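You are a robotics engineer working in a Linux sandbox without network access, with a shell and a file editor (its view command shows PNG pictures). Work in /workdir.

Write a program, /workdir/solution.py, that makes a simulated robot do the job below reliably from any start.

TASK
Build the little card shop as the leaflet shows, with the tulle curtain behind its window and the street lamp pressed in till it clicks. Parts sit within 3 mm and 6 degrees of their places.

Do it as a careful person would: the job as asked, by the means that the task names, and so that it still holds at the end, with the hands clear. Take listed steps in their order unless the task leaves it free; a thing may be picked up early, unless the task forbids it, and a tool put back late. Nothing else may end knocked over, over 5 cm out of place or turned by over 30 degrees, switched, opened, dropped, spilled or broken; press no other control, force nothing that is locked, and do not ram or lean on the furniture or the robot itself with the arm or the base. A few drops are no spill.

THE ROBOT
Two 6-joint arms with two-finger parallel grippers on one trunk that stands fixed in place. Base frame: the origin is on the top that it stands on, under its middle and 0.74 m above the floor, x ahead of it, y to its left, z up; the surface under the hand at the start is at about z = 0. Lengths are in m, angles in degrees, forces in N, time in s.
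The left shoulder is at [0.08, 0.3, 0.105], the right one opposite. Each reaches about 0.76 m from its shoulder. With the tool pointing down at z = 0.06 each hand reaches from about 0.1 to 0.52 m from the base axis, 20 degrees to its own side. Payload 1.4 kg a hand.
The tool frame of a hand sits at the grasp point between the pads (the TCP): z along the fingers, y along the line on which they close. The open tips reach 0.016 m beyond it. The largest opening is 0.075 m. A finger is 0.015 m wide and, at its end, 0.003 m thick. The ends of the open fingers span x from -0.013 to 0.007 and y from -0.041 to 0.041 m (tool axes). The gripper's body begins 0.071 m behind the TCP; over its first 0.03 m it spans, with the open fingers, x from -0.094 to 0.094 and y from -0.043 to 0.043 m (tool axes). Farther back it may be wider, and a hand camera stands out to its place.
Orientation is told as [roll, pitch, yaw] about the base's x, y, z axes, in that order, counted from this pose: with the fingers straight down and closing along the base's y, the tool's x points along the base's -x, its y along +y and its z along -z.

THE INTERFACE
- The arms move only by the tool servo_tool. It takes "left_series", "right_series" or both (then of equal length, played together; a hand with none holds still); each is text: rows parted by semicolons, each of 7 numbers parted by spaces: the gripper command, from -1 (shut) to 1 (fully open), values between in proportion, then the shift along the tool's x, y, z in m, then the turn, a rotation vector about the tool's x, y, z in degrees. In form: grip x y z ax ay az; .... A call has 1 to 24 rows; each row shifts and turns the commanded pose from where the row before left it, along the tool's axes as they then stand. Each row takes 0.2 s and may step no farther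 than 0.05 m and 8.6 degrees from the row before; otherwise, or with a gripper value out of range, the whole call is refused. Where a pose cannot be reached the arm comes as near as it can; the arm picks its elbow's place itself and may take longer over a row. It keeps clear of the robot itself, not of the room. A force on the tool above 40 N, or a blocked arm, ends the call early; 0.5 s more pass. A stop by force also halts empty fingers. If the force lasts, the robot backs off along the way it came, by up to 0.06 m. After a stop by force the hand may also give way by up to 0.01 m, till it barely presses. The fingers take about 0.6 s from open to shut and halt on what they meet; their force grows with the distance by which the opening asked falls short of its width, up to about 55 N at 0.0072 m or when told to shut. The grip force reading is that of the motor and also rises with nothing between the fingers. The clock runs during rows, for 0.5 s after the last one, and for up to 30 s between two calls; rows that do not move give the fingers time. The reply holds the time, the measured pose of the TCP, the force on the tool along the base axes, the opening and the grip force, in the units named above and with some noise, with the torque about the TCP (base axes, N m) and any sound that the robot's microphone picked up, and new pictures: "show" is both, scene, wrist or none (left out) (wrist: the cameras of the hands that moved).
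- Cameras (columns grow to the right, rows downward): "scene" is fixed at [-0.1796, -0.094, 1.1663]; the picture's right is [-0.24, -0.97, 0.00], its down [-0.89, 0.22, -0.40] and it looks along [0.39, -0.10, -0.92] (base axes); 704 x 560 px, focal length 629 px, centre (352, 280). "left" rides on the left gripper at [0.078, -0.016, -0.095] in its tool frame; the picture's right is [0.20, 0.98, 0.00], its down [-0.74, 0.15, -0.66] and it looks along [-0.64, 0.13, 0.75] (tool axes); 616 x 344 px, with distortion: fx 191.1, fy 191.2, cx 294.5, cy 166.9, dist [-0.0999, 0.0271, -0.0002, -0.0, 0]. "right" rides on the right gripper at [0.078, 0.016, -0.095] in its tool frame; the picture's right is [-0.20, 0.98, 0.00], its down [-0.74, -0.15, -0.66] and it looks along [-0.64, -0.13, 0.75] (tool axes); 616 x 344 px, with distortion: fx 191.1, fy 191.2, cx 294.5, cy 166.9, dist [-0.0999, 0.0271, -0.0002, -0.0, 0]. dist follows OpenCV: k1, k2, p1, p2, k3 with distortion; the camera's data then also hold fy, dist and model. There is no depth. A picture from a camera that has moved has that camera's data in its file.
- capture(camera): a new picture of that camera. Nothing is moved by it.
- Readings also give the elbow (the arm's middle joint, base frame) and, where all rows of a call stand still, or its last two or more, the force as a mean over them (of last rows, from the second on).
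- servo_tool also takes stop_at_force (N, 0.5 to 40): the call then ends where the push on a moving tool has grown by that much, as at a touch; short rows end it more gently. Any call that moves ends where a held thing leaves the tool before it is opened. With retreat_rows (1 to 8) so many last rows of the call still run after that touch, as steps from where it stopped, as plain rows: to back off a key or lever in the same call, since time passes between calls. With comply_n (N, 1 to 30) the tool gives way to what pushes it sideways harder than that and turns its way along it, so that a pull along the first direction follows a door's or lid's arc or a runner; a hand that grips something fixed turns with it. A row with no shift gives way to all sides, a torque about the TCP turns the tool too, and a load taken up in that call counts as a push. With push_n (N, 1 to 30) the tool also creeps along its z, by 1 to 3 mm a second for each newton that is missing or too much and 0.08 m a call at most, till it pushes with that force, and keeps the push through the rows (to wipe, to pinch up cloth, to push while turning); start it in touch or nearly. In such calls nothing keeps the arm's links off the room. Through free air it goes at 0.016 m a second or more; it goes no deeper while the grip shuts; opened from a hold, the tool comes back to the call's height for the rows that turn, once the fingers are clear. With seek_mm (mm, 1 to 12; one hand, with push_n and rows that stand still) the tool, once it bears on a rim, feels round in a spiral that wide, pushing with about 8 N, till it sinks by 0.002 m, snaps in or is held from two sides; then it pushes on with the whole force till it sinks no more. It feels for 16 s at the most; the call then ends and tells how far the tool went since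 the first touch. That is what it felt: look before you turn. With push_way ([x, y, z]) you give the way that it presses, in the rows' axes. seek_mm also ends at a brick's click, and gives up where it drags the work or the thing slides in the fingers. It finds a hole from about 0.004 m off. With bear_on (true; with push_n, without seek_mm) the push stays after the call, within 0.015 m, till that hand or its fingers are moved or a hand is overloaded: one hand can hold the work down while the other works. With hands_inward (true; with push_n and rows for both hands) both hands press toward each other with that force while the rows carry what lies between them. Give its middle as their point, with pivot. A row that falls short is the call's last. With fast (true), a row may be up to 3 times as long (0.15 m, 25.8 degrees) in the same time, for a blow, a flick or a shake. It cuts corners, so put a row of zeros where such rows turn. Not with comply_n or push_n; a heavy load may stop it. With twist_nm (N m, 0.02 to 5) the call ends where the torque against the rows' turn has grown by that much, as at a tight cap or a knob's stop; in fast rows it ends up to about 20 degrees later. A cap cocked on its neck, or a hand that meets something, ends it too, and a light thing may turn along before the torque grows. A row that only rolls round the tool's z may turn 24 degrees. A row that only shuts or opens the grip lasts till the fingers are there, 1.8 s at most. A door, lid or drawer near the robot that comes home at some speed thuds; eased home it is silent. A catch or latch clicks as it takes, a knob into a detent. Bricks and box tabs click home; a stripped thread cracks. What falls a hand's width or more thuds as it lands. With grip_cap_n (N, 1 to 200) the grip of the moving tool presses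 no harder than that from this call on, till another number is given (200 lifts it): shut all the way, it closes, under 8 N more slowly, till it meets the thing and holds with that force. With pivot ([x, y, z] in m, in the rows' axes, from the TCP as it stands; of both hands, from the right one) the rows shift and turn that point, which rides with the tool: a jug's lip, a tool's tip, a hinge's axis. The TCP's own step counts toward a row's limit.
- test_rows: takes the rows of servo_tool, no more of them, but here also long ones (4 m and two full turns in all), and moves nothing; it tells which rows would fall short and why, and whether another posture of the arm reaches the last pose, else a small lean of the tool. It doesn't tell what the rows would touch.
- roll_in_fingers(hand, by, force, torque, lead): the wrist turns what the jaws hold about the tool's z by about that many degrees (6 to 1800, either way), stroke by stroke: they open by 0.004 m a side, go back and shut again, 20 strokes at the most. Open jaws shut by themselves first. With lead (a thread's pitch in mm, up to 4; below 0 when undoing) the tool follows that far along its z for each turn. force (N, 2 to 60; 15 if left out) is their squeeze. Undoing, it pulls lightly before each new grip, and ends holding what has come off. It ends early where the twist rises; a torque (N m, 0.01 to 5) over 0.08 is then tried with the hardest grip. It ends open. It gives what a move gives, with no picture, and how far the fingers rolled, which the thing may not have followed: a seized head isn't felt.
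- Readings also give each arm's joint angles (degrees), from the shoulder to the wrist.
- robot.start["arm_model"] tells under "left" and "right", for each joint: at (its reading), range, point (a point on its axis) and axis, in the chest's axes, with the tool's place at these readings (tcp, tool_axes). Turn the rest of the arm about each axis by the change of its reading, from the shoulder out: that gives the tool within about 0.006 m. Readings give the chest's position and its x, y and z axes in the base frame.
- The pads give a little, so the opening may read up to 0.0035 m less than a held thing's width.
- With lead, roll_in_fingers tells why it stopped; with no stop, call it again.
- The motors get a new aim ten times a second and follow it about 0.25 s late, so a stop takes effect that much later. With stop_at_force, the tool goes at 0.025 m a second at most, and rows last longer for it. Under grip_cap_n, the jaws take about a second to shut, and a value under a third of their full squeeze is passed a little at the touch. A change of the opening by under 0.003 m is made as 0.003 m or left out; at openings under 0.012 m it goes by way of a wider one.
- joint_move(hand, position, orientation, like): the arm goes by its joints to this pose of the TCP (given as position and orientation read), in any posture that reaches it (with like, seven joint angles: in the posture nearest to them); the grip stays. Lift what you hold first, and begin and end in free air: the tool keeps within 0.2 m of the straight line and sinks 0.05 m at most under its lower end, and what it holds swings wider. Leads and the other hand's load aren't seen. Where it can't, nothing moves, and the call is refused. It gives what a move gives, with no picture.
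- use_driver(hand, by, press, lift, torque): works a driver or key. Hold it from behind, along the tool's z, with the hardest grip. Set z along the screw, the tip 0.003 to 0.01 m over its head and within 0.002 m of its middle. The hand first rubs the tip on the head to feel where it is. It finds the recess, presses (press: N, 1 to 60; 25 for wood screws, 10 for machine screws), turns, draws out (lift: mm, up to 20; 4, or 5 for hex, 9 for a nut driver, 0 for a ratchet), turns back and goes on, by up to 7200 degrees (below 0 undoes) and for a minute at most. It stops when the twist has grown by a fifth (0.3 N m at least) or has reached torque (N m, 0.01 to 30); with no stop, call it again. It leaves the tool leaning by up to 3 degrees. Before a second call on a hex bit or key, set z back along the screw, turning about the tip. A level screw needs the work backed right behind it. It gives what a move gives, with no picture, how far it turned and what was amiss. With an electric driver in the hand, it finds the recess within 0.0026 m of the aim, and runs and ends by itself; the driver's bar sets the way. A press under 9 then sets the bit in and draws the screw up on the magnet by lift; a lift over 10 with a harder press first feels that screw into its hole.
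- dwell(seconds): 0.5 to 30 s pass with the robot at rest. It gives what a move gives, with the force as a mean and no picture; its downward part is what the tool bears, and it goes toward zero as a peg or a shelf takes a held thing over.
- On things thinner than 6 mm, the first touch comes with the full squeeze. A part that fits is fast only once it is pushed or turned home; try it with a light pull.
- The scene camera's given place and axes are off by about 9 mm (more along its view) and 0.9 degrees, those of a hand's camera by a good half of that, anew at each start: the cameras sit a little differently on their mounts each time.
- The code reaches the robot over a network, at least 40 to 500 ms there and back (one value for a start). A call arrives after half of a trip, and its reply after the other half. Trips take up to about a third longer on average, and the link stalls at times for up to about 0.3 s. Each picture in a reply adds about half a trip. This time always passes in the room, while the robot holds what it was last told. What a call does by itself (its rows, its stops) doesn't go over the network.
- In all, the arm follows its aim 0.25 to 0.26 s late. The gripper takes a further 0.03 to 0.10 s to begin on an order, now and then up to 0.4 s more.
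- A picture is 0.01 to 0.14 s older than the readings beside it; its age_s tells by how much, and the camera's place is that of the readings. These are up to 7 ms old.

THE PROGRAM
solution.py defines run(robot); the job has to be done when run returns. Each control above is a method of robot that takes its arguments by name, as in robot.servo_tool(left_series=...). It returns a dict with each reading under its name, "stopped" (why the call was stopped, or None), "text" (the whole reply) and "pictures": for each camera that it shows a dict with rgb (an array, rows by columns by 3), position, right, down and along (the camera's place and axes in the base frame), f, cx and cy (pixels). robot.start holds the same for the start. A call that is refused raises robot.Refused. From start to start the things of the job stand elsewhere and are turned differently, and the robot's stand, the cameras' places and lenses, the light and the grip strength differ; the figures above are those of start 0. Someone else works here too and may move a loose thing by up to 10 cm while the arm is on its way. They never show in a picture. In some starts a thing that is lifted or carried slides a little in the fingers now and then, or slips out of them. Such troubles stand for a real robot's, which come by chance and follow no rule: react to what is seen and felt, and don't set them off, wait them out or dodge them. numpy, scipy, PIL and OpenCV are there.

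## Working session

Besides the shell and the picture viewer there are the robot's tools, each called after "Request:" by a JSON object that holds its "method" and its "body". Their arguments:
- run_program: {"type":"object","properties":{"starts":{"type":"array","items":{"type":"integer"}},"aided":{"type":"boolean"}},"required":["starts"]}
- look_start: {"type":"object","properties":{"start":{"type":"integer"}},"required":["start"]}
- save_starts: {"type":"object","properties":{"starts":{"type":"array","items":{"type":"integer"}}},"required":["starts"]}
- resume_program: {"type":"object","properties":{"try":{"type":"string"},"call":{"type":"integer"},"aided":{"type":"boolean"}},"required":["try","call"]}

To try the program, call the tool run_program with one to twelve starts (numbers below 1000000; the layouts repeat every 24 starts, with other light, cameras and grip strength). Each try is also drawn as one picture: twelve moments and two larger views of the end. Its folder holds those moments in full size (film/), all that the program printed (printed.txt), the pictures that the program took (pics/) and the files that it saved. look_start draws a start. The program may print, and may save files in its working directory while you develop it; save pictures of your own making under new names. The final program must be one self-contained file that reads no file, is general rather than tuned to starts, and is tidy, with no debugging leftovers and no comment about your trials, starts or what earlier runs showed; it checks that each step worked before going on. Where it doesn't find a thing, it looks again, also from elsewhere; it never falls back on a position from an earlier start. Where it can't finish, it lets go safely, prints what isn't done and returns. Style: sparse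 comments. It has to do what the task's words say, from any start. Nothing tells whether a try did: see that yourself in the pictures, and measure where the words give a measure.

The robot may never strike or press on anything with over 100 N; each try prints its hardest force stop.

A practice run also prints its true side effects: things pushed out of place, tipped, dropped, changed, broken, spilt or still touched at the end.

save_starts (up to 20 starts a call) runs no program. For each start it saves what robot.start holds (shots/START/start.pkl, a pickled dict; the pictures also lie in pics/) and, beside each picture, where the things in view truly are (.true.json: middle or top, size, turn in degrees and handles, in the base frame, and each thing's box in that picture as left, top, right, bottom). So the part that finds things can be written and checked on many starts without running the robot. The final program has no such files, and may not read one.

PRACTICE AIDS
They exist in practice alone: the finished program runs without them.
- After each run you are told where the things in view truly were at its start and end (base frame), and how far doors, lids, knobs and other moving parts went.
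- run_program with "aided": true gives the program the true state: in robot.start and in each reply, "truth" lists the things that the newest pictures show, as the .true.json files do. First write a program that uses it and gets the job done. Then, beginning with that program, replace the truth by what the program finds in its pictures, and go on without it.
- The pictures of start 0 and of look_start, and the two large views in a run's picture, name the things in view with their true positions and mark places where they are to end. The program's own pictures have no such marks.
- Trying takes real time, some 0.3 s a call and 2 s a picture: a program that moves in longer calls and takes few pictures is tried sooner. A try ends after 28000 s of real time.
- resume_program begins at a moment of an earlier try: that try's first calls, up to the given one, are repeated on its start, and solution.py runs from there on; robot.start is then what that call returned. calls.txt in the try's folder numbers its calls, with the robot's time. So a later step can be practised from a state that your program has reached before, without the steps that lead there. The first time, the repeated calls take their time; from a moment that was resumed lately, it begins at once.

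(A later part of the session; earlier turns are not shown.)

```bash
cd /workdir && cat src/k_job.py
```

```text
# ---------------------------------------------------------------- the whole job

class Builder(Handler):
    """Decides on each move, checks that it worked, and puts right what did not."""

    def passable(self, part, pose, depth, grasp, play):
        """Tells whether the hand can get to and from a part that sits so deep at a pose, laden and empty."""
        hand, opening, around = pose @ grasp, width(part, grasp) + play, self.obstacles(part)
        laden = Space(self.arm.model, around, opening, (part.shape, inv(grasp)))
        empty = Space(self.arm.model, around + [(part.shape, pose)], opening)
        try:
            for space, rise in ((laden, depth + 8), (empty, 0)):
                way = space.column(self.joints(shift(z=rise) @ hand, pose[:3, 3] + [0, 0, rise]), self.ceiling() + 12)
                if len(way) > 1 and space.clearance_between(way[:-1], way[1:]).min() < 1:
                    return False
        except NoWay:
            return False
        if from_base(hand) > 200:
            return True
        if not self.load and abs(self.arm.opening - opening) > 3:
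            self.arm.fingers(opening)
        return not self.arm.falls_short(way[::-1])

    def choose(self, part, start, depth, site):
        """The best (cost, grasp, site) for carrying a part from start to a site, or None."""
        for cost, grasp, turned in rank_grasps(self.arm.model, self.obstacles(part), part, start, depth, site):
            if self.passable(part, start, depth, grasp, part.play) and self.passable(part, turned.pose, site.depth, grasp, 11):
                return cost, grasp, turned

    def stations(self, part, slope=(0, 0, 0)):
        """Places at which a part can be set down for a new grasp; a slope favours one side of the table."""
        if part.slot:
            x, y, z = part.slot.mouth
            sites = [Site(self.rack, (along, y, z), part.slot.depth, turn('z', yaw))
                     for along in x + span(90, 15) for yaw in range(0, 360 // part.turns, 180)
                     if abs(along) + part.shape.high[0] < 84]
            return [site for site in sites if separation(part.shape, site.pose[None], self.obstacles(part, self.rack))[0] > 8]
        reach = np.linalg.norm(TABLE[..., :2] - BASE[:2], axis=2)
        room = self.room_on_table(3, part.shape.high[0] + 90, part) - part.shape.high[0]
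        score = room - 10 * np.maximum(45 - room, 0) - (reach - 320) ** 2 / 400 + TABLE @ slope
        score[(TABLE[..., 1] < -720) | (TABLE[..., 1] > -100) | (TABLE[..., 0] < 80)] = -np.inf
        spot = TABLE.reshape(-1, 3)[score.argmax()]
        across = turn('z', np.angle(complex(*(spot - BASE)[:2]), deg=True) + 90)
        upright, *lying = attitudes(part.shape)
        poses = [turn('z', yaw) for yaw in np.arange(0, 1 if part.round else 360 / part.turns, 45)]
        poses += [turn('z', yaw) @ A for A in lying if tilt_of(A) < 135 for yaw in (0, 180, 90, 270)]
        return [Site(None, tuple(spot), 0, across @ A) for A in poses]

    def way_home(self, part, start, depth, stations, direct=True):
        """The first move, as (cost, grasp, site), of the best way home from start; None if there is none.

        Where the direct way is awkward, the part is set down at a station and gripped anew.
        """
        ways = [self.choose(part, start, depth, part.home)] if direct and not by_tips(start) else []
        for station in stations if not any(ways) or ways[0][0] > 8 else ():
            if fallen(station.pose) and (any(ways) or not fallen(start)):
                break
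            way = self.choose(part, start, depth, station)
            further = [site for site in stations if fallen(station.pose) and not fallen(site.pose)]
            onward = way and self.way_home(part, station.pose, station.depth, further)
            if onward:
                ways.append((way[0] + onward[0] + 3, *way[1:]))
        return min(filter(None, ways), key=lambda way: way[0], default=None)

    def plan(self, part, away):
        for slope in np.c_[[0, .3, .5, .5, .8]] * self.random.normal(size=(5, 3)):
            way = self.way_home(part, part.pose, part.depth, self.stations(part, slope), not away)
            if way:
                self.cost = way[0]
                return way[1:]
        raise NoWay('no grasp will do')

    def refuge(self):
        """The best station for the part in the hand, as it is held."""
        part, grasp = self.load, inv(self.load.local)
        sites = [site.turned(angle) for site in self.stations(part) if not fallen(site.local)
                 for angle in np.arange(0, 360, 360 / part.turns)]
        costs = [site_cost(self.arm.model, self.obstacles(), part, site.pose, grasp[None], site.depth + 4, 11)[0]
                 for site in sites]
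        for k in np.argsort(costs + self.random.uniform(0, 1, len(costs))):
            if np.isfinite(costs[k]) and self.passable(part, sites[k].pose, sites[k].depth, grasp, 11):
                return sites[k]
        return self.site

    def fetch(self, part, away=False):
        """Picks a part up; a card that only leans in its place is set upright there."""
        grasp, self.site = self.plan(part, away)
        if part.shape is ROOF and self.site.host:
            over = shift(z=30) @ self.site.pose
            self.travel(self.way_down(over @ grasp, over[:3, 3])[0])
            self.track(self.plinth, [self.arm.look()])
        depth, self.grasp = part.depth, grasp
        here = part.home.turned(yaw_of(inv(part.home.pose) @ part.pose))
        if part.shape in CARDS and not away and np.abs(here.pose - part.pose).max() < .1:
            self.site = here
            self.close_on(part, grasp, self.straddle)
            self.settle()
        else:
            self.close_on(part, grasp, self.reach_for)
            self.lift(depth)

    def covers(self, part):
        """The parts that have been set in after a part and keep the hand from it."""
        later = self.parts[self.parts.index(part) + 1:]
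        return [other for other in later if other.seated and other.shape in (FRONT_WALL, ROOF, CHIMNEY, SIGN)]

    def inspect(self, part):
        """Checks that a part stands upright where it was set; if not, notes how it stands."""
        seen = part.pose if part.shape is LAMP else self.examine(part)
        if seen is None:
            return self.lose(part)
        off = vector(inv(part.pose) @ seen)
        strict = part.shape in CARDS and part.settings < 7 and not self.covers(part)
        if part.slot:
            part.sway = apply(frame(off), [(0, 0, part.shape.high[2])])[0, 1]
        if part.base is self.rack:
            part.put(part.pose @ shift(off[0]), self.rack)
        elif tilt_of(seen) > (3 if strict else 6) or np.abs(off[:3]).max() > 3:
            print(f'The {part.name} does not stand right; it is taken again.')
            part.seated, part.bias = False, np.clip(part.bias - .5 * np.sign(part.sway), -1.5, 1.5)
            if part.shape not in CARDS or np.abs(off[[0, 2, 4]]).max() > 3:
                part.put(part.pose @ frame(off * [1, 0, 1, 0, 1, 0]) if part.slot else seen, part.base)

    def lose(self, part):
        part.put(level(part.pose, 0))
        part.seated, part.dropped = False, True
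        self.missing.append(part)

    def recover(self, trouble):
        """Gets the hand clear after trouble, and looks for what has gone astray."""
        arm, part = self.arm, self.load
        arm.ease()
        if part and arm.gap < self.grip / 2:
            self.load = None
            self.lose(part)
        if not self.load and arm.opening == 0:
            arm.fingers(arm.gap + 11)
        if self.load and np.linalg.norm(self.offset()[:2]) < 12 and self.offset()[2] < self.site.depth:
            self.lower(self.site.depth + 6)
        self.rise()
        self.look_for_missing()
        if self.load and not isinstance(trouble, Astray):
            self.site = self.refuge()

    def look_for_missing(self):
        while self.missing:
            self.find(self.missing[-1])
            self.missing = [thing for thing in self.missing if thing is not self.missing[-1]]

    def advance(self, part):
        """Takes the next step with a part."""
        if self.missing:
            self.look_for_missing()
        elif self.load:
            self.set_in()
        elif self.unchecked:
            self.inspect(part)
            self.unchecked.remove(part)
        elif self.shaken and part.shape in (FRONT_WALL, ROOF):
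            self.unchecked, self.shaken = [card for card in self.parts if card.seated and card.shape in CARDS], False
        elif self.covers(part):
            self.fetch(self.covers(part)[-1], away=True)
        else:
            self.fetch(part)

    def due(self):
        """The part to be worked on next, or None when all is done."""
        return next(filter(None, [self.load, *self.unchecked, *(part for part in self.parts if not part.seated)]), None)

    def work(self, due):
        """Works on the parts that due() names, and deals with trouble a few times for each."""
        troubles, pending = [], None
        for _ in range(250):
            part = due()
            if not part:
                return
            try:
                if pending:
                    self.recover(pending)
                    pending = None
                else:
                    self.grasp = self.grasp if self.load else None
                    self.advance(part)
            except Trouble as trouble:
                print(f'Trouble with the {part.name}: {trouble}.')
                troubles, pending = troubles + [part], trouble
                if isinstance(trouble, Astray):
                    self.missing.append(trouble.thing)
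                elif self.grasp is not None:
                    part.failures.append(self.grasp)
                if troubles.count(part) > 6:
                    break
        raise Trouble(f'the {part.name} could not be set in')

    def let_go(self):
        """Sets down what the hand still holds, and gets the hand clear."""
        if self.load:
            self.missing = []
            with contextlib.suppress(Trouble):
                self.recover(None)
                self.work(lambda: self.load)
        if self.load:
            with contextlib.suppress(Trouble):
                self.arm.go([self.carry_to(shift(z=-h) @ self.load.pose) for h in np.arange(4, self.load.pose[2, 3] + 6, 4)],
                            free=False, stop_at_force=6)
            self.arm.fingers(self.grip + 11)
            self.load = None
        self.travel(PARKED)


def run(robot):
    builder = Builder(robot)
    try:
        builder.survey()
        builder.work(builder.due)
    except (Trouble, robot.Refused) as trouble:
        print(f'Stopping: {trouble}.')
    with contextlib.suppress(Trouble, robot.Refused):
        builder.let_go()
    undone = [part.name for part in builder.parts if not part.seated or part in builder.unchecked]
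    print(f'Not done: {", ".join(undone)}.' if undone else 'The shop is built.')
```

```bash
cd /workdir && cat src/i_bench.py
```

```text
# ---------------------------------------------------------------- the work place

def spread_out(q, count):
    """Of many joint angles, a few that differ as much as can be."""
    chosen = [0]
    for _ in range(count - 1):
        apart = np.linalg.norm((q[:, None] - q[chosen]) * [1.5, 1, 1, 1, 1, .5], axis=2)
        chosen.append(apart.min(1).argmax())
    return list(q[chosen])


class Bench:
    """Keeps track of where things are, and moves the hand about between them."""

    def __init__(self, robot):
        self.arm, self.random = Arm(robot), np.random.default_rng(1)
        self.plinth, self.rack = Thing('plinth', PLINTH), Thing('rack', RACK)
        self.parts, self.load, self.margin = kit(self.plinth, self.rack), None, 45
        for part in self.parts:
            if part.slot:
                part.base, part.local = self.rack, part.slot.local

    def family(self, thing):
        """A thing and all that it carries, each with its pose in the thing's frame."""
        members = {thing: EYE}
        for part in self.parts:
            if part.base is thing:
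                members.update({member: part.local @ T for member, T in self.family(part).items()})
        return members

    def obstacles(self, *others):
        roots = [t for t in [self.plinth, self.rack] + self.parts if t.base is None and t.local is not None]
        return [(thing.shape, root.pose @ T) for root in roots for thing, T in self.family(root).items()
                if thing not in others]

    def space(self):
        load = self.load and (self.load.shape, self.load.local)
        return Space(self.arm.model, self.obstacles(), max(self.arm.gap, self.arm.opening), load)

    def ceiling(self):
        tops = [apply(T, shape.corners)[:, 2].max() for shape, T in self.obstacles()]
        return max([POST_TOP] + tops) + self.margin + 6 * bool(self.load)

    def rise(self):
        path = self.space().column(self.arm.q, self.ceiling())
        if len(path) > 1:
            self.arm.go(path[1:])
        if not self.arm.in_step:
            self.arm.set_aim()

    def travel(self, q):
        self.rise()
        self.arm.go(self.space().route(self.arm.q, q, self.ceiling()))

    def joints(self, hand, pivot):
        q, _ = within_reach(self.arm.model, hand, pivot, 12)
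        if np.isnan(q).any():
            raise NoWay('out of reach')
        return q

    def way_down(self, hand, pivot):
        """Joint angles from over the ceiling down to a pose of the hand."""
        return self.space().column(self.joints(hand, pivot), self.ceiling())[::-1]

    def viewpoints(self, target, near, far, slant=0, count=20000):
        """Joint angles, over the ceiling, from which the camera has a point well in view."""
        model, space, draw = self.arm.model, self.space(), lambda a, b: self.random.uniform(a, b, count)
        lean, wide = (20 + slant / 2, 1.2) if self.load else (40 + slant, .7 + slant / 60)
        cameras = turn('z', draw(-180, 180)) @ turn('x', draw(-lean, lean)) @ turn('y', draw(-lean, lean)) @ DOWN @ MOUNT
        sight = unit(np.c_[draw(-wide, wide), draw(-.5, -.2), np.ones(count)])
        sight *= draw(near, far)[:, None]
        rays = (cameras[:, :3, :3] @ sight[..., None])[..., 0]
        cameras[:, :3, 3] = target - rays
        hands = cameras @ inv(model.mount)
        k = (unit(rays)[:, 2] < slant / 100 - .6) & (from_base(hands) > 150) & (from_base(hands @ inv(WRIST_TO_TCP)) > 115)
        if self.load:
            mount = inv(self.load.local) @ model.mount
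            k &= ~self.load.shape.hides(mount[:3, 3], apply(mount, sight), 25)
        seen = k.copy()
        for shape, T in self.obstacles():
            spot = apply(inv(T), [target])
            if shape.distance(spot)[0] > 1:
                seen[seen] = ~shape.hides(spot[0], apply(inv(T), cameras[seen, :3, 3]), 0)
        q = model.joints(hands[seen if seen.sum() > k.sum() / 10 else k])
        q = q[(model.room(q) > 3) & (q[:, 0] < 50) & (q[:, 2] > 30)][:2000]
        q = q[space.height(model.pose(q)) > self.ceiling() + 8][:400]
        return q[space.clearance(q) > 25] if len(q) else q

    def tour(self, stops):
        """Takes a picture at each of the joint angles, the nearest first."""
        views = []
        while stops:
            with contextlib.suppress(NoWay):
                self.travel(stops.pop(np.abs(stops - self.arm.q).max(1).argmin()))
            views.append(self.arm.look())
        return views

    def watch(self, targets, near, far):
        """Takes a picture of each of the points, from a place that is not far to go to."""
        views = []
        for target in targets:
            q = self.viewpoints(target, near, far)
            if len(q):
                views += self.tour([q[np.abs(q - self.arm.q).max(1).argsort()[len(q) // 20]]])
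        return views

    def circle_round(self, target, count, near=170, far=300):
        """Takes pictures of a point from different sides."""
        for extra, slant in ((0, 0), (100, 0), (200, 30)):
            q = self.viewpoints(target, near, far + extra, slant)
            if len(q) > 20:
                break
        return self.tour(spread_out(q[np.abs(q - self.arm.q).max(1).argsort()] if len(q) else self.arm.q[None], count))

    def sweep(self):
        """Pictures of the whole work place."""
        rounds = [(r, a) for r, way in ((440, 1), (190, -1)) for a in [25, -8, -40, -72, -105][::way]]
        return self.watch([apply(shift(*BASE) @ turn('z', a), [(r, 0, 0)])[0] for r, a in rounds], 280, 340)

    def screens(self, view, *others):
        held = [(self.load.shape, view.hand @ self.load.local)] if self.load and self.load not in others else []
        return [view.fingers, (ARM_FOOT, EYE), (UPPER_ARM, view.shoulder)] + held + self.obstacles(*others)

    def sights(self, views, *others):
        return [(view, EYE, self.screens(view, *others)) for view in views]

    def floors(self, views):
        """Those of the pictures in which the plinth's floor can be read."""
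        for view in views:
            view.board = read_floor(view, [view.fingers])
        return [view for view in views if view.board]

    def calibrate(self, floors):
        """Looks at the plinth from all round and fits the arm to that; gives the pictures."""
        for _ in range(4):
            self.plinth.put(level(floors[-1].camera @ floors[-1].board[0], 0))
            views = self.circle_round(apply(self.plinth.pose, [(0, 25, FLOOR)])[0], 9)
            fresh = self.floors(views)
            for used in (floors + fresh, fresh) if len(fresh) > 5 else ():
                model, errors = calibrate(self.arm.model, used)
                if errors.max() < 4:
                    self.arm.model, self.margin = model, 14
                    used[-1].place(model)
                    self.plinth.put(level(used[-1].camera @ used[-1].board[0], 0))
                    return views
            floors = fresh or floors
        raise Trouble('the arm could not be calibrated')

    def survey(self):
        self.arm.opening, views, floors = 10, [], []
        for _ in range(3):
            if not floors:
                views = self.sweep()
                floors = self.floors(views)
        if not floors:
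            raise Trouble('the plinth is nowhere to be seen')
        views += self.calibrate(floors)
        for view in views:
            view.place(self.arm.model)
        loose = [self.rack] + [part for part in self.parts if not part.slot]
        for thing in sorted(loose, key=lambda thing: -thing.shape.high[0]):
            self.search(thing, views)
        for thing in loose:
            if thing.local is None or not self.confirm(thing):
                self.find(thing)

    def assembly(self, thing):
        """The shape and the coloured points of a thing with all that it carries."""
        family = self.family(thing)
        return (joined([(member.shape, T) for member, T in family.items()]),
                [(apply(T, [point])[0], colour) for member, T in family.items()
                 for point, colour in PAINT.get(member.shape, [])])

    def match(self, thing, T, views, reach, swing):
        """Fits a thing's outline near T; gives the pose and the support."""
        shape, sights = self.assembly(thing)[0], self.sights(views, *self.family(thing))
        sights.sort(key=lambda s: -len(s[0].outline(shape, T, s[2])[0]) / np.sum((s[0].camera - T)[:3, 3] ** 2))
        middle = apply(T, [(thing.shape.low + thing.shape.high) / 2])[0]
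        radius = np.abs(apply(T, shape.corners) - middle)[:, :2].max()
        swing = 0 if thing.round and not fallen(T) else swing
        ranges = span(reach, 1.5), span(reach, 1.5), 0, 0, 0, span(swing, min(100 / radius, 7.5))
        if thing.dropped:
            return fit(shape, T, sights[:6], ranges, (9, 9, 1.5, 3, 3, swing + .1), 1., inv(T) @ shift(*middle))
        play = 1 if thing.base is None else 4
        return fit(shape, level(T, T[2, 3]), sights[:6], ranges, (9, 9, .3 * play, .1 * play, .1 * play, swing + .1), 1.)

    def room_on_table(self, z, limit, *others):
        """For each cell of the table, how far the nearest thing is at a height."""
        taken = self.obstacles(*others) + [(ROOM, EYE), (ARM_FOOT, EYE)]
        return np.min([shape.distance(apply(inv(T), TABLE + [0, 0, z]), limit) for shape, T in taken], 0)

    def search(self, thing, views, near=None):
        """Looks for a thing by its colours and outline; tells whether it seems to be there.

        A dropped thing may lie in any way, on the table or on something flat.
        """
        (shape, paint), family, found = self.assembly(thing), self.family(thing), [(0, None, 0)]
        small = shape.high[0] < 25
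        for floor in (0, RACK_FLOOR, FLOOR) if thing.dropped else (0,):
            allowed = self.room_on_table(floor + 4, 10, *family) > 3
            if floor:
                allowed &= self.room_on_table(floor - 2, 10, *family) < 0
            if near is not None:
                allowed &= np.linalg.norm(TABLE[..., :2] - near[:2], axis=2) < 200
            for A in attitudes(thing.shape)[:None if thing.dropped else 1] if paint and allowed.any() else ():
                A, circuit = shift(z=floor) @ A, 360 if fallen(A) else 1 if thing.round else 360 / thing.turns
                peaks = colour_peaks([(apply(A, [point])[0], colour) for point, colour in paint], views,
                                     np.arange(0, circuit, 15 if small else 4), allowed, 3)
                found += [(colour, *self.match(thing, T @ A, views, 7.5, 45 if small else 6))
                          for colour, T in peaks if colour > .2]
        colour, T, support = max(found, key=lambda f: f[0] * f[2])
        self.found = colour, support
        if colour * support > .15:
            thing.put(T)
        return colour * support > .15

    def locate(self, thing, views, reach, swing):
        """Renews a thing's pose from pictures; tells whether it is there."""
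        T, support = self.match(thing, thing.pose, views, reach, swing)
        self.support = support
        if support > .39:
            thing.put(T, thing.base)
        return support > .39

    def confirm(self, thing):
        """Looks closely at where a thing seems to be; tells whether it is there."""
        views = self.circle_round(thing.middle + [0, 0, 12], 4 if thing is self.rack or thing.dropped else 2, 150, 260)
        if thing.shape is ROOF:
            thing.put(max((self.match(thing, thing.pose @ turn('z', a), views, 3, 2) for a in (0, 180)),
                          key=lambda f: f[1])[0])
        return self.locate(thing, views, 6, 4) and (thing is not self.plinth or self.track_plinth(views[-1]))

    def find(self, thing):
        """Looks for a thing round where it last was, and then everywhere."""
        for n, near in enumerate(([] if thing.local is None else [thing.pose[:3, 3]] * 2) + [None] * 2):
            thing.dropped |= n > 0 and thing.shape in FALLEN
            views = self.sweep() if near is None else self.circle_round(near + [0, 0, 20], 4, 260, 360)
            if thing is self.plinth and any(self.track_plinth(view) for view in views[::-1]):
                return
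            if self.search(thing, views, near) and self.confirm(thing):
                return
        raise Trouble(f'the {thing.name} is nowhere to be seen')

    def read_plinth(self, view):
        """The plinth's pose from its floor, or None where that does not show."""
        view.board = read_floor(view, self.screens(view, self.plinth), self.plinth.pose)
        if view.board:
            T, cov = view.camera @ view.board[0], view.board[1]
            off = vector(inv(T) @ level(T, 0))[2:5]
            return T @ frame(cov[:, 2:5] @ np.linalg.solve(cov[2:5, 2:5] + np.diag([.5, .15, .15]) ** 2, off))

    def track_plinth(self, view):
        """Renews the plinth's pose from its floor, its outline or its walls; tells whether it was seen."""
        known, T, support = self.plinth.pose, self.read_plinth(view), 1
        if T is None or np.linalg.norm((T - known)[:3, 3]) > 5:
            fits = [align(PLINTH, U, self.sights([view], self.plinth), level(U, 0), (1, 1, .2, .05, .05, .4))
                    for U in (known, T) if U is not None]
            T, support = max(fits, key=lambda f: f[1])
            view.dbg = support
        if support > .47:
            self.plinth.put(T)
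        return support > .47 or self.match(self.plinth, known, [view], 1.5, 0)[1] > .39

    def track(self, host, views):
        """Renews the pose of what a part stands in or goes into."""
        if not (self.track_plinth(views[-1]) if host is self.plinth else host is None or self.locate(host, views, 1.5, 0)):
            raise Astray(host.base or host)

    def stance(self, part, views):
        """The pose in which a part that has been set in shows in pictures, and the support for it."""
        racked, sights = part.base is self.rack, self.sights(views, part)
        lean = 12 * (racked or part.shape in CARDS)
        ranges = span(15 if racked else 1.5, 1.5), span(1.5, 1.5), 0, span(lean, 1), 0, 0
        T, support = fit(part.shape, part.pose, sights, ranges, (1 + 8 * racked, 1, .5, lean / 2 + .7, .7, 1), 1., shift(z=4))
        fits = [(T, support)]
        for side in (-1, 1) if lean and not racked else ():
            poses = part.pose @ jams(part.shape, side)
            T = poses[score_poses(part.shape, part.pose, poses, sights, 1.).argmax()]
            T, support = align(part.shape, T, sights, T, (1, .5, .3, 1, .3, .5))
            fits.append((T, support - .05))
        return max(fits, key=lambda f: f[1])

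    def examine(self, part):
        """Looks at a part that has been set in; gives its pose as seen, or None if it does not show there."""
        top, views = apply(part.pose, [(0, 0, part.shape.high[2] + 2)])[0], []
        host = self.rack if part.base is self.rack else self.plinth
        if np.linalg.norm((self.arm.pose[:3, 3] - top)[:2]) < 60:
            views.append(self.arm.look())
        if part.shape in CARDS or host is self.rack or not views:
            views += self.circle_round(top, 2, 150, 240)
        T, support = self.stance(part, views)
        if support < .43 or tilt_of(T) > 2.5:
            views += self.circle_round(top, 4, 150, 240)
            self.track(host, views)
            T, support = self.stance(part, views)
        self.seen = support, vector(inv(part.pose) @ T), len(views)
        colours = [likeness(views, apply(T, [point]), colour)[0] for point, colour in PAINT.get(part.shape, [])]
        return T if support + .2 * np.mean(colours or [0]) > .38 else None
```

```bash
cd /workdir && cat src/d_view.py src/e_board.py src/e_search.py src/f_calib.py
```

```text
# ---------------------------------------------------------------- pictures

def sample(image, uv):
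    flat = uv.reshape(-1, 2).astype(np.float32)
    rows = np.pad(flat, ((0, 1024 - len(flat) % 1024), (0, 0))).reshape(-1, 1024, 2)
    out = cv2.remap(image, rows, None, cv2.INTER_LINEAR, borderMode=cv2.BORDER_REPLICATE)
    return out.reshape((-1,) + image.shape[2:])[:len(flat)].reshape(uv.shape[:-1] + image.shape[2:])


class View:
    """One picture of the hand camera."""

    def __init__(self, picture, gap, model):
        self.rgb = picture['rgb'].astype(np.float32)
        self.grey = self.rgb.mean(2)
        self.light = (self.rgb / 255) ** 2.2
        self.focal = np.array([picture['f'], picture.get('fy', picture['f'])])
        self.centre = np.array([picture['cx'], picture['cy']])
        self.dist = np.asarray(picture.get('dist', np.zeros(5)))
        told = shift(*np.asarray(picture['position']) * 1000)
        told[:3, :3] = np.transpose([picture['right'], picture['down'], picture['along']])
        self.q = MOTORS.joints(frame(vector(told)) @ inv(MOUNT))
        self.gap, self.board, self.tints, self.fields = gap, None, None, {}
        self.place(model)

    def place(self, model):
        self.shoulder, *_, self.hand = model.links(self.q)
        self.camera = self.hand @ model.mount
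        self.fingers = hand_shape(round(self.gap)), self.hand

    def warp(self, xy):
        k1, k2, p1, p2, k3 = self.dist
        x, y = xy[..., 0], xy[..., 1]
        r = np.minimum(x * x + y * y, 6)
        gain = 1 + r * (k1 + r * (k2 + r * k3))
        return np.stack([x * gain + 2 * p1 * x * y + p2 * (r + 2 * x * x),
                         y * gain + 2 * p2 * x * y + p1 * (r + 2 * y * y)], -1)

    def pixel(self, X):
        """Pixels of points in the camera's frame."""
        xy = np.clip(X[..., :2] / np.maximum(X[..., 2:], 1e-3), -9, 9)
        return np.where(X[..., 2:] > 5, self.warp(xy) * self.focal + self.centre, -99)

    def ray(self, uv):
        xy = seen = (uv - self.centre) / self.focal
        for _ in range(15):
            xy = xy + .8 * (seen - self.warp(xy))
        return np.concatenate([xy, np.ones_like(xy[..., :1])], -1)

    def inside(self, uv, border=3):
        return ((uv > border) & (uv < np.array(self.grey.shape[::-1]) - 1 - border)).all(-1)

    def on_plane(self, uv, z):
        d = self.ray(uv) @ self.camera[:3, :3].T
        return self.camera[:3, 3] + d * (z - self.camera[2, 3]) / np.minimum(d[..., 2:], -1e-3)

    def hidden(self, X, screens, grow=1.):
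        """Which of the world points X lie behind one of the (shape, pose) screens."""
        out = np.zeros(len(X), bool)
        for shape, T in screens:
            local = apply(inv(T), np.vstack([self.camera[:3, 3], X]))
            out |= shape.hides(local[0], local[1:], grow)
        return out

    def outline(self, shape, T, screens=()):
        """Points on the edges of a shape that can be seen from here, and their directions."""
        eye = (inv(T) @ self.camera)[:3, 3]
        front = ((eye - shape.points) * shape.normals).sum(-1) > 0
        k = np.flatnonzero((front[0] != front[1]) | (front[0] & shape.sharp))
        k = k[self.inside(self.pixel(apply(inv(self.camera) @ T, shape.points[k])))]
        k = k[~shape.hides(eye, shape.points[k], -.1)]
        k = k[~self.hidden(apply(T, shape.points[k]), screens)]
        return shape.points[k], shape.along[k]

    def project_edges(self, T, points, along):
        """Pixel, normal and length in the picture of each piece of edge."""
        T = inv(self.camera) @ T
        uv = self.pixel(apply(T, points))
        way = self.pixel(apply(T, points + along)) - uv
        return uv, unit(way[..., ::-1] * [1, -1]), np.linalg.norm(way, axis=-1)

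    def edge_field(self, blur):
        """Each pixel's edge as a vector at twice its angle, of length 1 on a clear edge's crest."""
        if blur not in self.fields:
            gy, gx = np.gradient(cv2.GaussianBlur(self.light ** .4, (0, 0), blur), axis=(0, 1))
            crest = cv2.dilate((gx * gx + gy * gy).sum(2), np.ones((2 * round(2 * blur) + 1,) * 2))
            field = np.dstack([(gx * gx - gy * gy).sum(2), 2 * (gx * gy).sum(2)])
            self.fields[blur] = field / (crest + (.025 / blur) ** 2)[..., None]
        return self.fields[blur]

    def find_edges(self, uv, normal, reach):
        """Offset along each normal of the likeliest edge, and its contrast from 0 to 1."""
        steps = np.arange(-reach - 1.5, reach + 1.6, .5)
        line = uv[:, None] + normal[:, None] * steps[:, None]
        side = normal[:, None, ::-1] * [.7, -.7]
        light = sum(sample(self.light, line + k * side) for k in (-1, 0, 1)) / 3
        light = (light[:, :-2] + 2 * light[:, 1:-1] + light[:, 2:]) / 4
        scale = (light.mean(1, keepdims=True) + .01) ** .6
        slope = np.linalg.norm((light[:, 2:] - light[:, :-2]) / scale, axis=2)
        a, b, c, at = slope[:, :-2], slope[:, 1:-1], slope[:, 2:], steps[3:-3]
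        contrast = np.where((b >= a) & (b > c), b * b / (b * b + .12 ** 2), 0)
        best = (contrast * np.exp(-(at / reach) ** 2)).argmax(1)
        a, b, c, contrast = (x[np.arange(len(uv)), best] for x in (a, b, c, contrast))
        return at[best] + .25 * np.clip((c - a) / (2 * b - a - c + 1e-9), -1, 1), contrast


def score_poses(shape, T, poses, sights, blur=.7):
    """How well a shape's outline, as it shows at T, lies on edges at each of the poses near T."""
    score, total = np.zeros(len(poses)), 5.
    for view, carrier, screens in sights:
        points, along = view.outline(shape, carrier @ T, screens)
        k = slice(None, None, len(points) // 150 + 1)
        uv, normal, length = view.project_edges(carrier @ poses, points[k], along[k] * k.step)
        (a, b), (x, y) = np.moveaxis(sample(view.edge_field(blur), uv), -1, 0), np.moveaxis(normal, -1, 0)
        length = np.median(length, 0)
        score += (a * (x * x - y * y) + 2 * b * x * y).clip(-.2) @ length
        total += length.sum()
    return score / total


def align(shape, T, sights, prior, spread, reaches=(4, 2.5, 1.5), about=np.eye(4)):
    """Fits a shape's pose to edges in pictures.

    Each sight is (view, carrier, screens), with the shape at carrier @ T. The fit is drawn
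    toward the pose prior by the spread of the six coordinates of the shape's frame about.
    Gives the pose and the share of the outline that lies on an edge.
    """
    nudges, support = frame(.05 * np.eye(6)), 0.
    for reach in reaches:
        rows = []
        for view, carrier, screens in sights:
            points, along = view.outline(shape, carrier @ T, screens)
            if len(points):
                uv, normal, length = view.project_edges(carrier @ T, points, along)
                moved = view.pixel(apply(inv(view.camera) @ carrier @ T @ nudges, points))
                rows.append(np.c_[((moved - uv) * normal).sum(-1).T / .05,
                                  np.transpose(view.find_edges(uv, normal, reach)), length])
        if not rows:
            return T, 0.
        rows = np.vstack(rows)
        J, (offset, contrast, length) = rows[:, :6], rows[:, 6:].T
        off = vector(inv(prior @ about) @ T @ about)
        P = (vector(inv(prior @ about) @ T @ nudges @ about) - off).T / .05 / np.reshape(spread, (6, 1))
        step = np.zeros(6)
        for scale in np.array([1, .6, .4, .3, .3]) * reach:
            weight = contrast * length / (1 + ((offset - J @ step) / scale) ** 2) ** 2
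            step = np.linalg.solve(J.T * weight @ J + P.T @ P, J.T * weight @ offset - P.T @ (off / spread))
        T = T @ frame(step)
        support = (contrast * (np.abs(offset - J @ step) < .7)) @ length / (length.sum() + 5)
    return T, support


def fit(shape, T, sights, ranges, spread, blur=.7, about=np.eye(4)):
    """Tries all offsets from T that the six ranges make in the frame about, and aligns the best."""
    poses = T @ about @ frame(grid(*ranges)) @ inv(about)
    best = poses[score_poses(shape, T, poses, sights, blur).argmax()]
    return align(shape, best, sights, T, spread, (2 + 1.5 * blur, 2, 1.5), about)


class Imprint:
    """The edges that a part shows in the hand, as points in the tool's frame."""

    def __init__(self, view, shape, local, screens):
        field = view.edge_field(.7)
        uv = np.argwhere(np.linalg.norm(field, axis=2) > .45)[:, ::-1]
        uv = uv[view.inside(uv)]
        camera = inv(view.hand @ local) @ view.camera
        share = shape.depth(camera[:3, 3], apply(camera, view.ray(uv) * 400), .6)
        X = apply(view.camera, view.ray(uv) * 400 * share[:, None])
        k = np.flatnonzero(share < 1)
        k = k[~view.hidden(X[k], screens, 1.5)]
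        k = k[::len(k) // 400 + 1]
        self.points, self.edges = apply(inv(view.hand), X[k]), field[uv[k, 1], uv[k, 0]]

    def follow(self, view, screens):
        """The part's motion in the tool's frame: it slides mostly downward, and turns between the pads."""
        k = ~view.hidden(apply(view.hand, self.points), screens, 3)
        down = unit(-view.hand[2, :3] * [1, 0, 1])
        ways = np.array([np.cross([0, 1, 0], down), down, (0, 0, 0)])

        def score(slides, blur):
            motions = shift(*(slides @ ways).T) @ turn('y', slides[:, 2])
            seen = sample(view.edge_field(blur), view.pixel(apply(inv(view.camera) @ view.hand @ motions, self.points[k])))
            match = (seen * self.edges[k]).sum((1, 2)) / ((self.edges[k] ** 2).sum() + 25)
            return match - np.linalg.norm(slides * [.012, .004, .004], axis=1), motions
        if k.sum() < 30:
            return EYE
        slides = grid(span(4, 1), range(-3, 13), span(8, 1))
        slides = slides[score(slides, 1.)[0].argmax()] + grid(*[span(1, .25)] * 3)
        (scores, motions), (still, _) = score(slides, .7), score(np.zeros((1, 3)), .7)
        self.dbg = still[0], scores.max(), slides[scores.argmax()]
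        if scores.max() < still[0] + .1:
            return EYE
        self.points = apply(motions[scores.argmax()], self.points)
        return motions[scores.argmax()]


# ---------------------------------------------------------------- the plinth's chequered floor

def centre_corners(image, uv, arms):
    """Moves pixels to where the image is point-symmetric; also tells which came to be so."""
    maps = np.dstack([image, *np.gradient(image)[::-1]])
    for _ in range(5):
        a, b = sample(maps, uv[:, None] + arms), sample(maps, uv[:, None] - arms)
        odd, J = (a - b)[..., :1], (a - b)[..., 1:]
        Jt = np.swapaxes(J, 1, 2)
        uv = uv - np.clip(np.linalg.solve(Jt @ J + 1e-6 * np.eye(2), Jt @ odd)[..., 0], -1, 1)
    return uv, (a + b)[..., 0], odd[..., 0].std(1) < .25 * (a + b)[..., 0].std(1)


def chequer_corners(view):
    smooth = cv2.GaussianBlur(np.log(view.grey + 20), (0, 0), 1.2)
    gy, gx = np.gradient(smooth)
    gxy, gxx = np.gradient(gx)
    saddle = gxy * gxy - gxx * np.gradient(gy, axis=0)
    peak = (saddle == cv2.dilate(saddle, np.ones((5, 5)))) & (saddle > 2e-4)
    uv = np.argwhere(peak)[:, ::-1].astype(float)
    uv, _, ok = centre_corners(smooth, uv[view.inside(uv, 4)], circle(2.6, 0, sides=16)[:8, :2])
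    return np.delete(uv[ok], cKDTree(uv[ok]).query_pairs(2, output_type='ndarray')[:, 1], 0)


def tile_corners(view, T):
    """The floor's corners that show clearly near where the pose T puts them."""
    points = grid(span(90, 10), np.arange(-10, 71, 10), [FLOOR])
    arms = grid(span(3.5, 1.4) + .7, [.7, 2.1, 3.5], [0])
    arms = arms[np.abs(arms[:, 0]) < 4]
    near = [view.pixel(apply(T, (points[:, None] + k * arms).reshape(-1, 3))) for k in (1, -1)]
    uv, values, ok = centre_corners(view.grey, view.pixel(apply(T, points)),
                                    (near[0] - near[1]).reshape(len(points), -1, 2) / 2)
    pattern = unit(np.tanh(arms[:, 0] / 1.5) * np.tanh(arms[:, 1] / 1.5))
    match = unit(values - values.mean(1, keepdims=True)) @ pattern
    ok &= (match * (-1) ** (points[:, :2].sum(1) / 10) < -.8) & (values.std(1) > 8)
    ok &= view.inside(uv, 5)
    return uv[ok], points[ok]


def grow_lattice(view, uv):
    """The largest 10 mm lattice among the corners: its pixels, points and pose in the camera."""
    P = view.on_plane(uv, FLOOR)[:, :2] @ [1, 1j]
    near = np.abs(P - complex(*view.camera[:2, 3])) < 400
    uv, P = uv[near], P[near]
    if len(P) < 12:
        return None
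    flat = np.c_[P.real, P.imag]
    arms = (P[cKDTree(flat).query(flat, 5)[1][:, 1:]] - P[:, None]) / 10
    square = (np.abs((arms ** 4).mean(1)) / (np.abs(arms) ** 4).mean(1) - np.abs(arms.mean(1))
              - np.abs(np.log(np.abs(arms))).mean(1))
    rays, best = view.ray(uv)[:, :2], (11, None)
    for seed in np.argsort(-square)[:5]:
        cell = 10 * np.abs(arms[seed]).mean() * np.exp(1j * np.angle((arms[seed] ** 4).mean()) / 4)
        ij = np.c_[((P - P[seed]) / cell).real, ((P - P[seed]) / cell).imag]
        for radius in (1.6, 2.5, 3.5, 5, 7, 10, 20):
            index = np.round(ij)
            ok = (np.abs(ij - index).max(1) < .25) & (np.hypot(*index.T) < radius)
            H = cv2.findHomography(rays[ok], index[ok], cv2.RANSAC, .2)[0] if ok.sum() > 5 else None
            if H is None:
                break
            ij = cv2.perspectiveTransform(rays[None], H)[0]
        else:
            ok &= np.abs(ij - index).max(1) < .12
            if ok.sum() > best[0]:
                T = shift(*flat[seed]) @ turn('z', np.angle(cell, deg=True))
                best = ok.sum(), (uv[ok], np.c_[index[ok] * 10, np.full(ok.sum(), FLOOR)],
                                  inv(view.camera) @ T)
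    return best[1]


def floor_kind(x, y):
    """0 dark tile, 1 white tile, 2 paving, 3 socket, 4 beside the plinth."""
    kind = np.where(y > -20, (x // 10 + y // 10) % 2, 2)
    for outline in SOCKETS:
        (x0, y0, _), (x1, y1, _) = outline.min(0), outline.max(0)
        kind[(x > x0) & (x < x1) & (y > y0) & (y < y1)] = 3
    return np.where((np.abs(x) > 100) | (np.abs(y) > 80), 4, kind)


def rank_placements(view, T, points, screens):
    """Scores for the ways in which the plinth can lie on the lattice T, and their poses."""
    cells = grid(np.arange(-235, 240, 10), np.arange(-235, 240, 10), [FLOOR])
    uv = view.pixel(apply(T, cells))
    seen = view.inside(uv, 1) & ~view.hidden(apply(view.camera @ T, cells), screens)
    colour = np.log(sample(cv2.GaussianBlur(view.rgb, (0, 0), .8), uv) + 3).reshape(48, 48, 3)
    i, j = (points[:, :2] // 10 + 24).astype(int).T
    around = np.stack([colour[i - a, j - b] for a in (0, 1) for b in (0, 1)], 1)
    dark, white = np.median(np.sort(around, 1)[:, 1:3], 0)
    shade = (colour - white).mean(2) / (dark - white).mean()
    warmth = (colour - white) @ [1, 0, -1]
    kinds = [(1, .25, -.1, .12), (.05, .22, 0, .06), (.2, .22, -.06, .06), (1.5, .4, 0, .2),
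             (.3, .3, .25, .1)]
    fit = np.log([np.exp(-((shade - a) / b) ** 2 / 2 - ((warmth - c) / d) ** 2 / 2) / (b * d) + 1.5
                  for a, b, c, d in kinds]) * seen.reshape(48, 48)
    fit -= fit.max(0) / 2
    for a, b in itertools.product((0, 1), repeat=2):
        fit[2:, i - a, j - b] -= 1
    kind = floor_kind(*grid(np.arange(-115, 120, 10), np.arange(-95, 100, 10)).T).reshape(24, 20)
    scores, poses = [], []
    for quarter in range(4):
        plan = np.rot90(kind, quarter)
        score = sum(cv2.matchTemplate(np.float32(f), np.float32(plan == k), cv2.TM_CCORR)
                    for k, f in enumerate(fit))
        xy = (grid(*map(range, score.shape)) + np.array(plan.shape) / 2 - 24) * 10
        scores.append(score.ravel())
        poses.append(shift(*xy.T) @ turn('z', 90 * quarter))
    return np.concatenate(scores), np.concatenate(poses)


def read_floor(view, screens, expected=None):
    """The plinth's pose in the camera's frame and its covariance, or None."""
    lattice = grow_lattice(view, chequer_corners(view))
    if lattice is None:
        return None
    uv, points, T = lattice

    def solve():
        return least_squares(lambda v: (view.pixel(apply(T @ frame(v), points)) - uv).ravel(),
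                             np.zeros(6), loss='cauchy', f_scale=.3)
    for _ in range(2):
        T = T @ frame(solve().x)
    scores, poses = rank_placements(view, T, points, screens)
    if expected is not None:
        off = vector(inv(expected) @ view.camera @ T @ poses)
        scores[(np.hypot(off[:, 0], off[:, 1]) < 5) & (np.abs(off[:, 5]) < 6)] += 45
    second, first = np.argsort(scores)[-2:]
    view.dbg = len(uv), scores[first], scores[first] - scores[second]
    if scores[first] - scores[second] < 25:
        return None
    T = T @ poses[first]
    for _ in range(2):
        uv, points = tile_corners(view, T)
        if len(uv) < 10:
            return None
        fit = solve()
        T = T @ frame(fit.x)
    view.dbg += len(uv), np.median(np.abs(fit.fun)) * 100
    if np.median(np.abs(fit.fun)) > .3:
        return None
    return T, np.linalg.inv(fit.jac.T @ fit.jac + 1e-6 * np.eye(6)) * .2 ** 2


# ---------------------------------------------------------------- searching the table

CELL = 3
TABLE = grid(range(-180, 480, CELL), range(-900, 90, CELL), [0]).reshape(220, 330, 3)


def tints(view):
    """Each pixel's shade, redness and blueness against the bare table; NaN on the hand itself."""
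    hand = np.zeros(view.grey.shape, np.uint8)
    for rings in view.fingers[0].lofts:
        for piece in zip(rings, rings[1:]):
            X = apply(inv(view.camera) @ view.hand, np.linspace(*piece, 6).reshape(-1, 3))
            if X[:, 2].min() > 5:
                cv2.fillConvexPoly(hand, cv2.convexHull(view.pixel(X).astype(np.int32)), 1)
    hand = cv2.dilate(hand, np.ones((9, 9))) > 0
    colour = np.where(hand[..., None], np.nan, np.log(view.rgb + 10))
    uv = view.pixel(apply(inv(view.camera), TABLE[60:210:4, 80:280:4].reshape(-1, 3)))
    mat = sample(colour, uv[view.inside(uv)])
    mat = mat[mat[:, 0] - mat[:, 2] > .12]
    if len(mat) < 20:
        return colour * np.nan
    mat = np.median(mat[mat[:, 1] >= np.median(mat[:, 1]) - .3], 0)
    return (colour - mat) @ np.float32([[0, 1, 0], [1, -1, -1], [0, 0, 1]])


def likeness(views, X, colour):
    """How well, from 0 to 1, the pictures agree that the points X have a colour."""
    votes, total = 0., .5
    for view in views:
        if view.tints is None:
            view.tints = tints(view)
        local = apply(inv(view.camera), X.reshape(-1, 3))
        uv = view.pixel(local)
        k = view.inside(uv)
        vote = np.full(len(uv), np.nan)
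        vote[k] = np.exp(-(((sample(view.tints, uv[k]) - colour[:3]) / colour[3:]) ** 2).sum(1) / 4)
        weight = np.isfinite(vote) / (1 + (np.linalg.norm(local, axis=1) / 400) ** 4)
        votes, total = votes + np.nan_to_num(vote) * weight, total + weight
    return (votes / total).reshape(X.shape[:-1]).astype(np.float32)


def colour_peaks(paint, views, yaws, allowed, count):
    """The likeliest poses on the table for a thing with coloured points, and their scores."""
    maps = {}
    scores = np.zeros((len(yaws),) + TABLE.shape[:2], np.float32)
    for point, colour in paint:
        key = round(point[2]), colour
        if key not in maps:
            maps[key] = np.log(likeness(views, TABLE + [0, 0, point[2]], colour) + .08)
        for score, (x, y, _) in zip(scores, apply(turn('z', yaws), [point])[:, 0] / CELL):
            score += cv2.warpAffine(maps[key], np.float32([[1, 0, -y], [0, 1, -x]]), score.shape[::-1],
                                    borderValue=-2.5)
    best, peaks = np.exp(scores.max(0) / len(paint)) * allowed, []
    for _ in range(count):
        i, j = np.unravel_index(best.argmax(), best.shape)
        peaks.append((best[i, j], shift(*TABLE[i, j]) @ turn('z', yaws[scores[:, i, j].argmax()])))
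        best[np.linalg.norm(TABLE - TABLE[i, j], axis=2) < 25] = 0
    return peaks


# ---------------------------------------------------------------- calibration

JOINT_PLAY = np.array([.12, .04, .04, .04, .05, .06])
USUAL = np.r_[np.zeros(14), -.9]
SPREAD = np.array([.01, 1, 1, 2.5, 2.5, 2.5, 3, 3, 10, .5, .5, .5, 1, .3, .5])


def floor_covariance(view, model):
    """How far the plinth as seen may lie from where the joint readings put it."""
    J = model.jacobian(view.q, model.mount @ view.board[0]) * JOINT_PLAY
    return view.board[1] + J @ J.T + np.diag([.2, .2, .2, .03, .03, .03]) ** 2


def calibrate(model, views):
    """Fits the arm to pictures of the plinth at rest; also gives each picture's misfit."""
    q, seen = np.array([v.q for v in views]), np.array([v.board[0] for v in views])
    white = np.linalg.inv(np.linalg.cholesky([floor_covariance(v, model) for v in views]))
    start = level(model.pose(q[-1]) @ model.mount @ seen[-1], 0)

    def misfit(x):
        arm = Kinematics(x[:15])
        plinth = start @ shift(*x[15:17]) @ turn('z', x[17])
        return (white @ vector(inv(arm.pose(q) @ arm.mount @ seen) @ plinth)[..., None]).ravel()
    x = least_squares(lambda x: np.r_[misfit(x), (x[:15] - USUAL) / SPREAD],
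                      np.r_[model.values, 0, 0, 0], loss='soft_l1', f_scale=2).x
    return Kinematics(x[:15]), np.sqrt((misfit(x).reshape(-1, 6) ** 2).mean(1))
```

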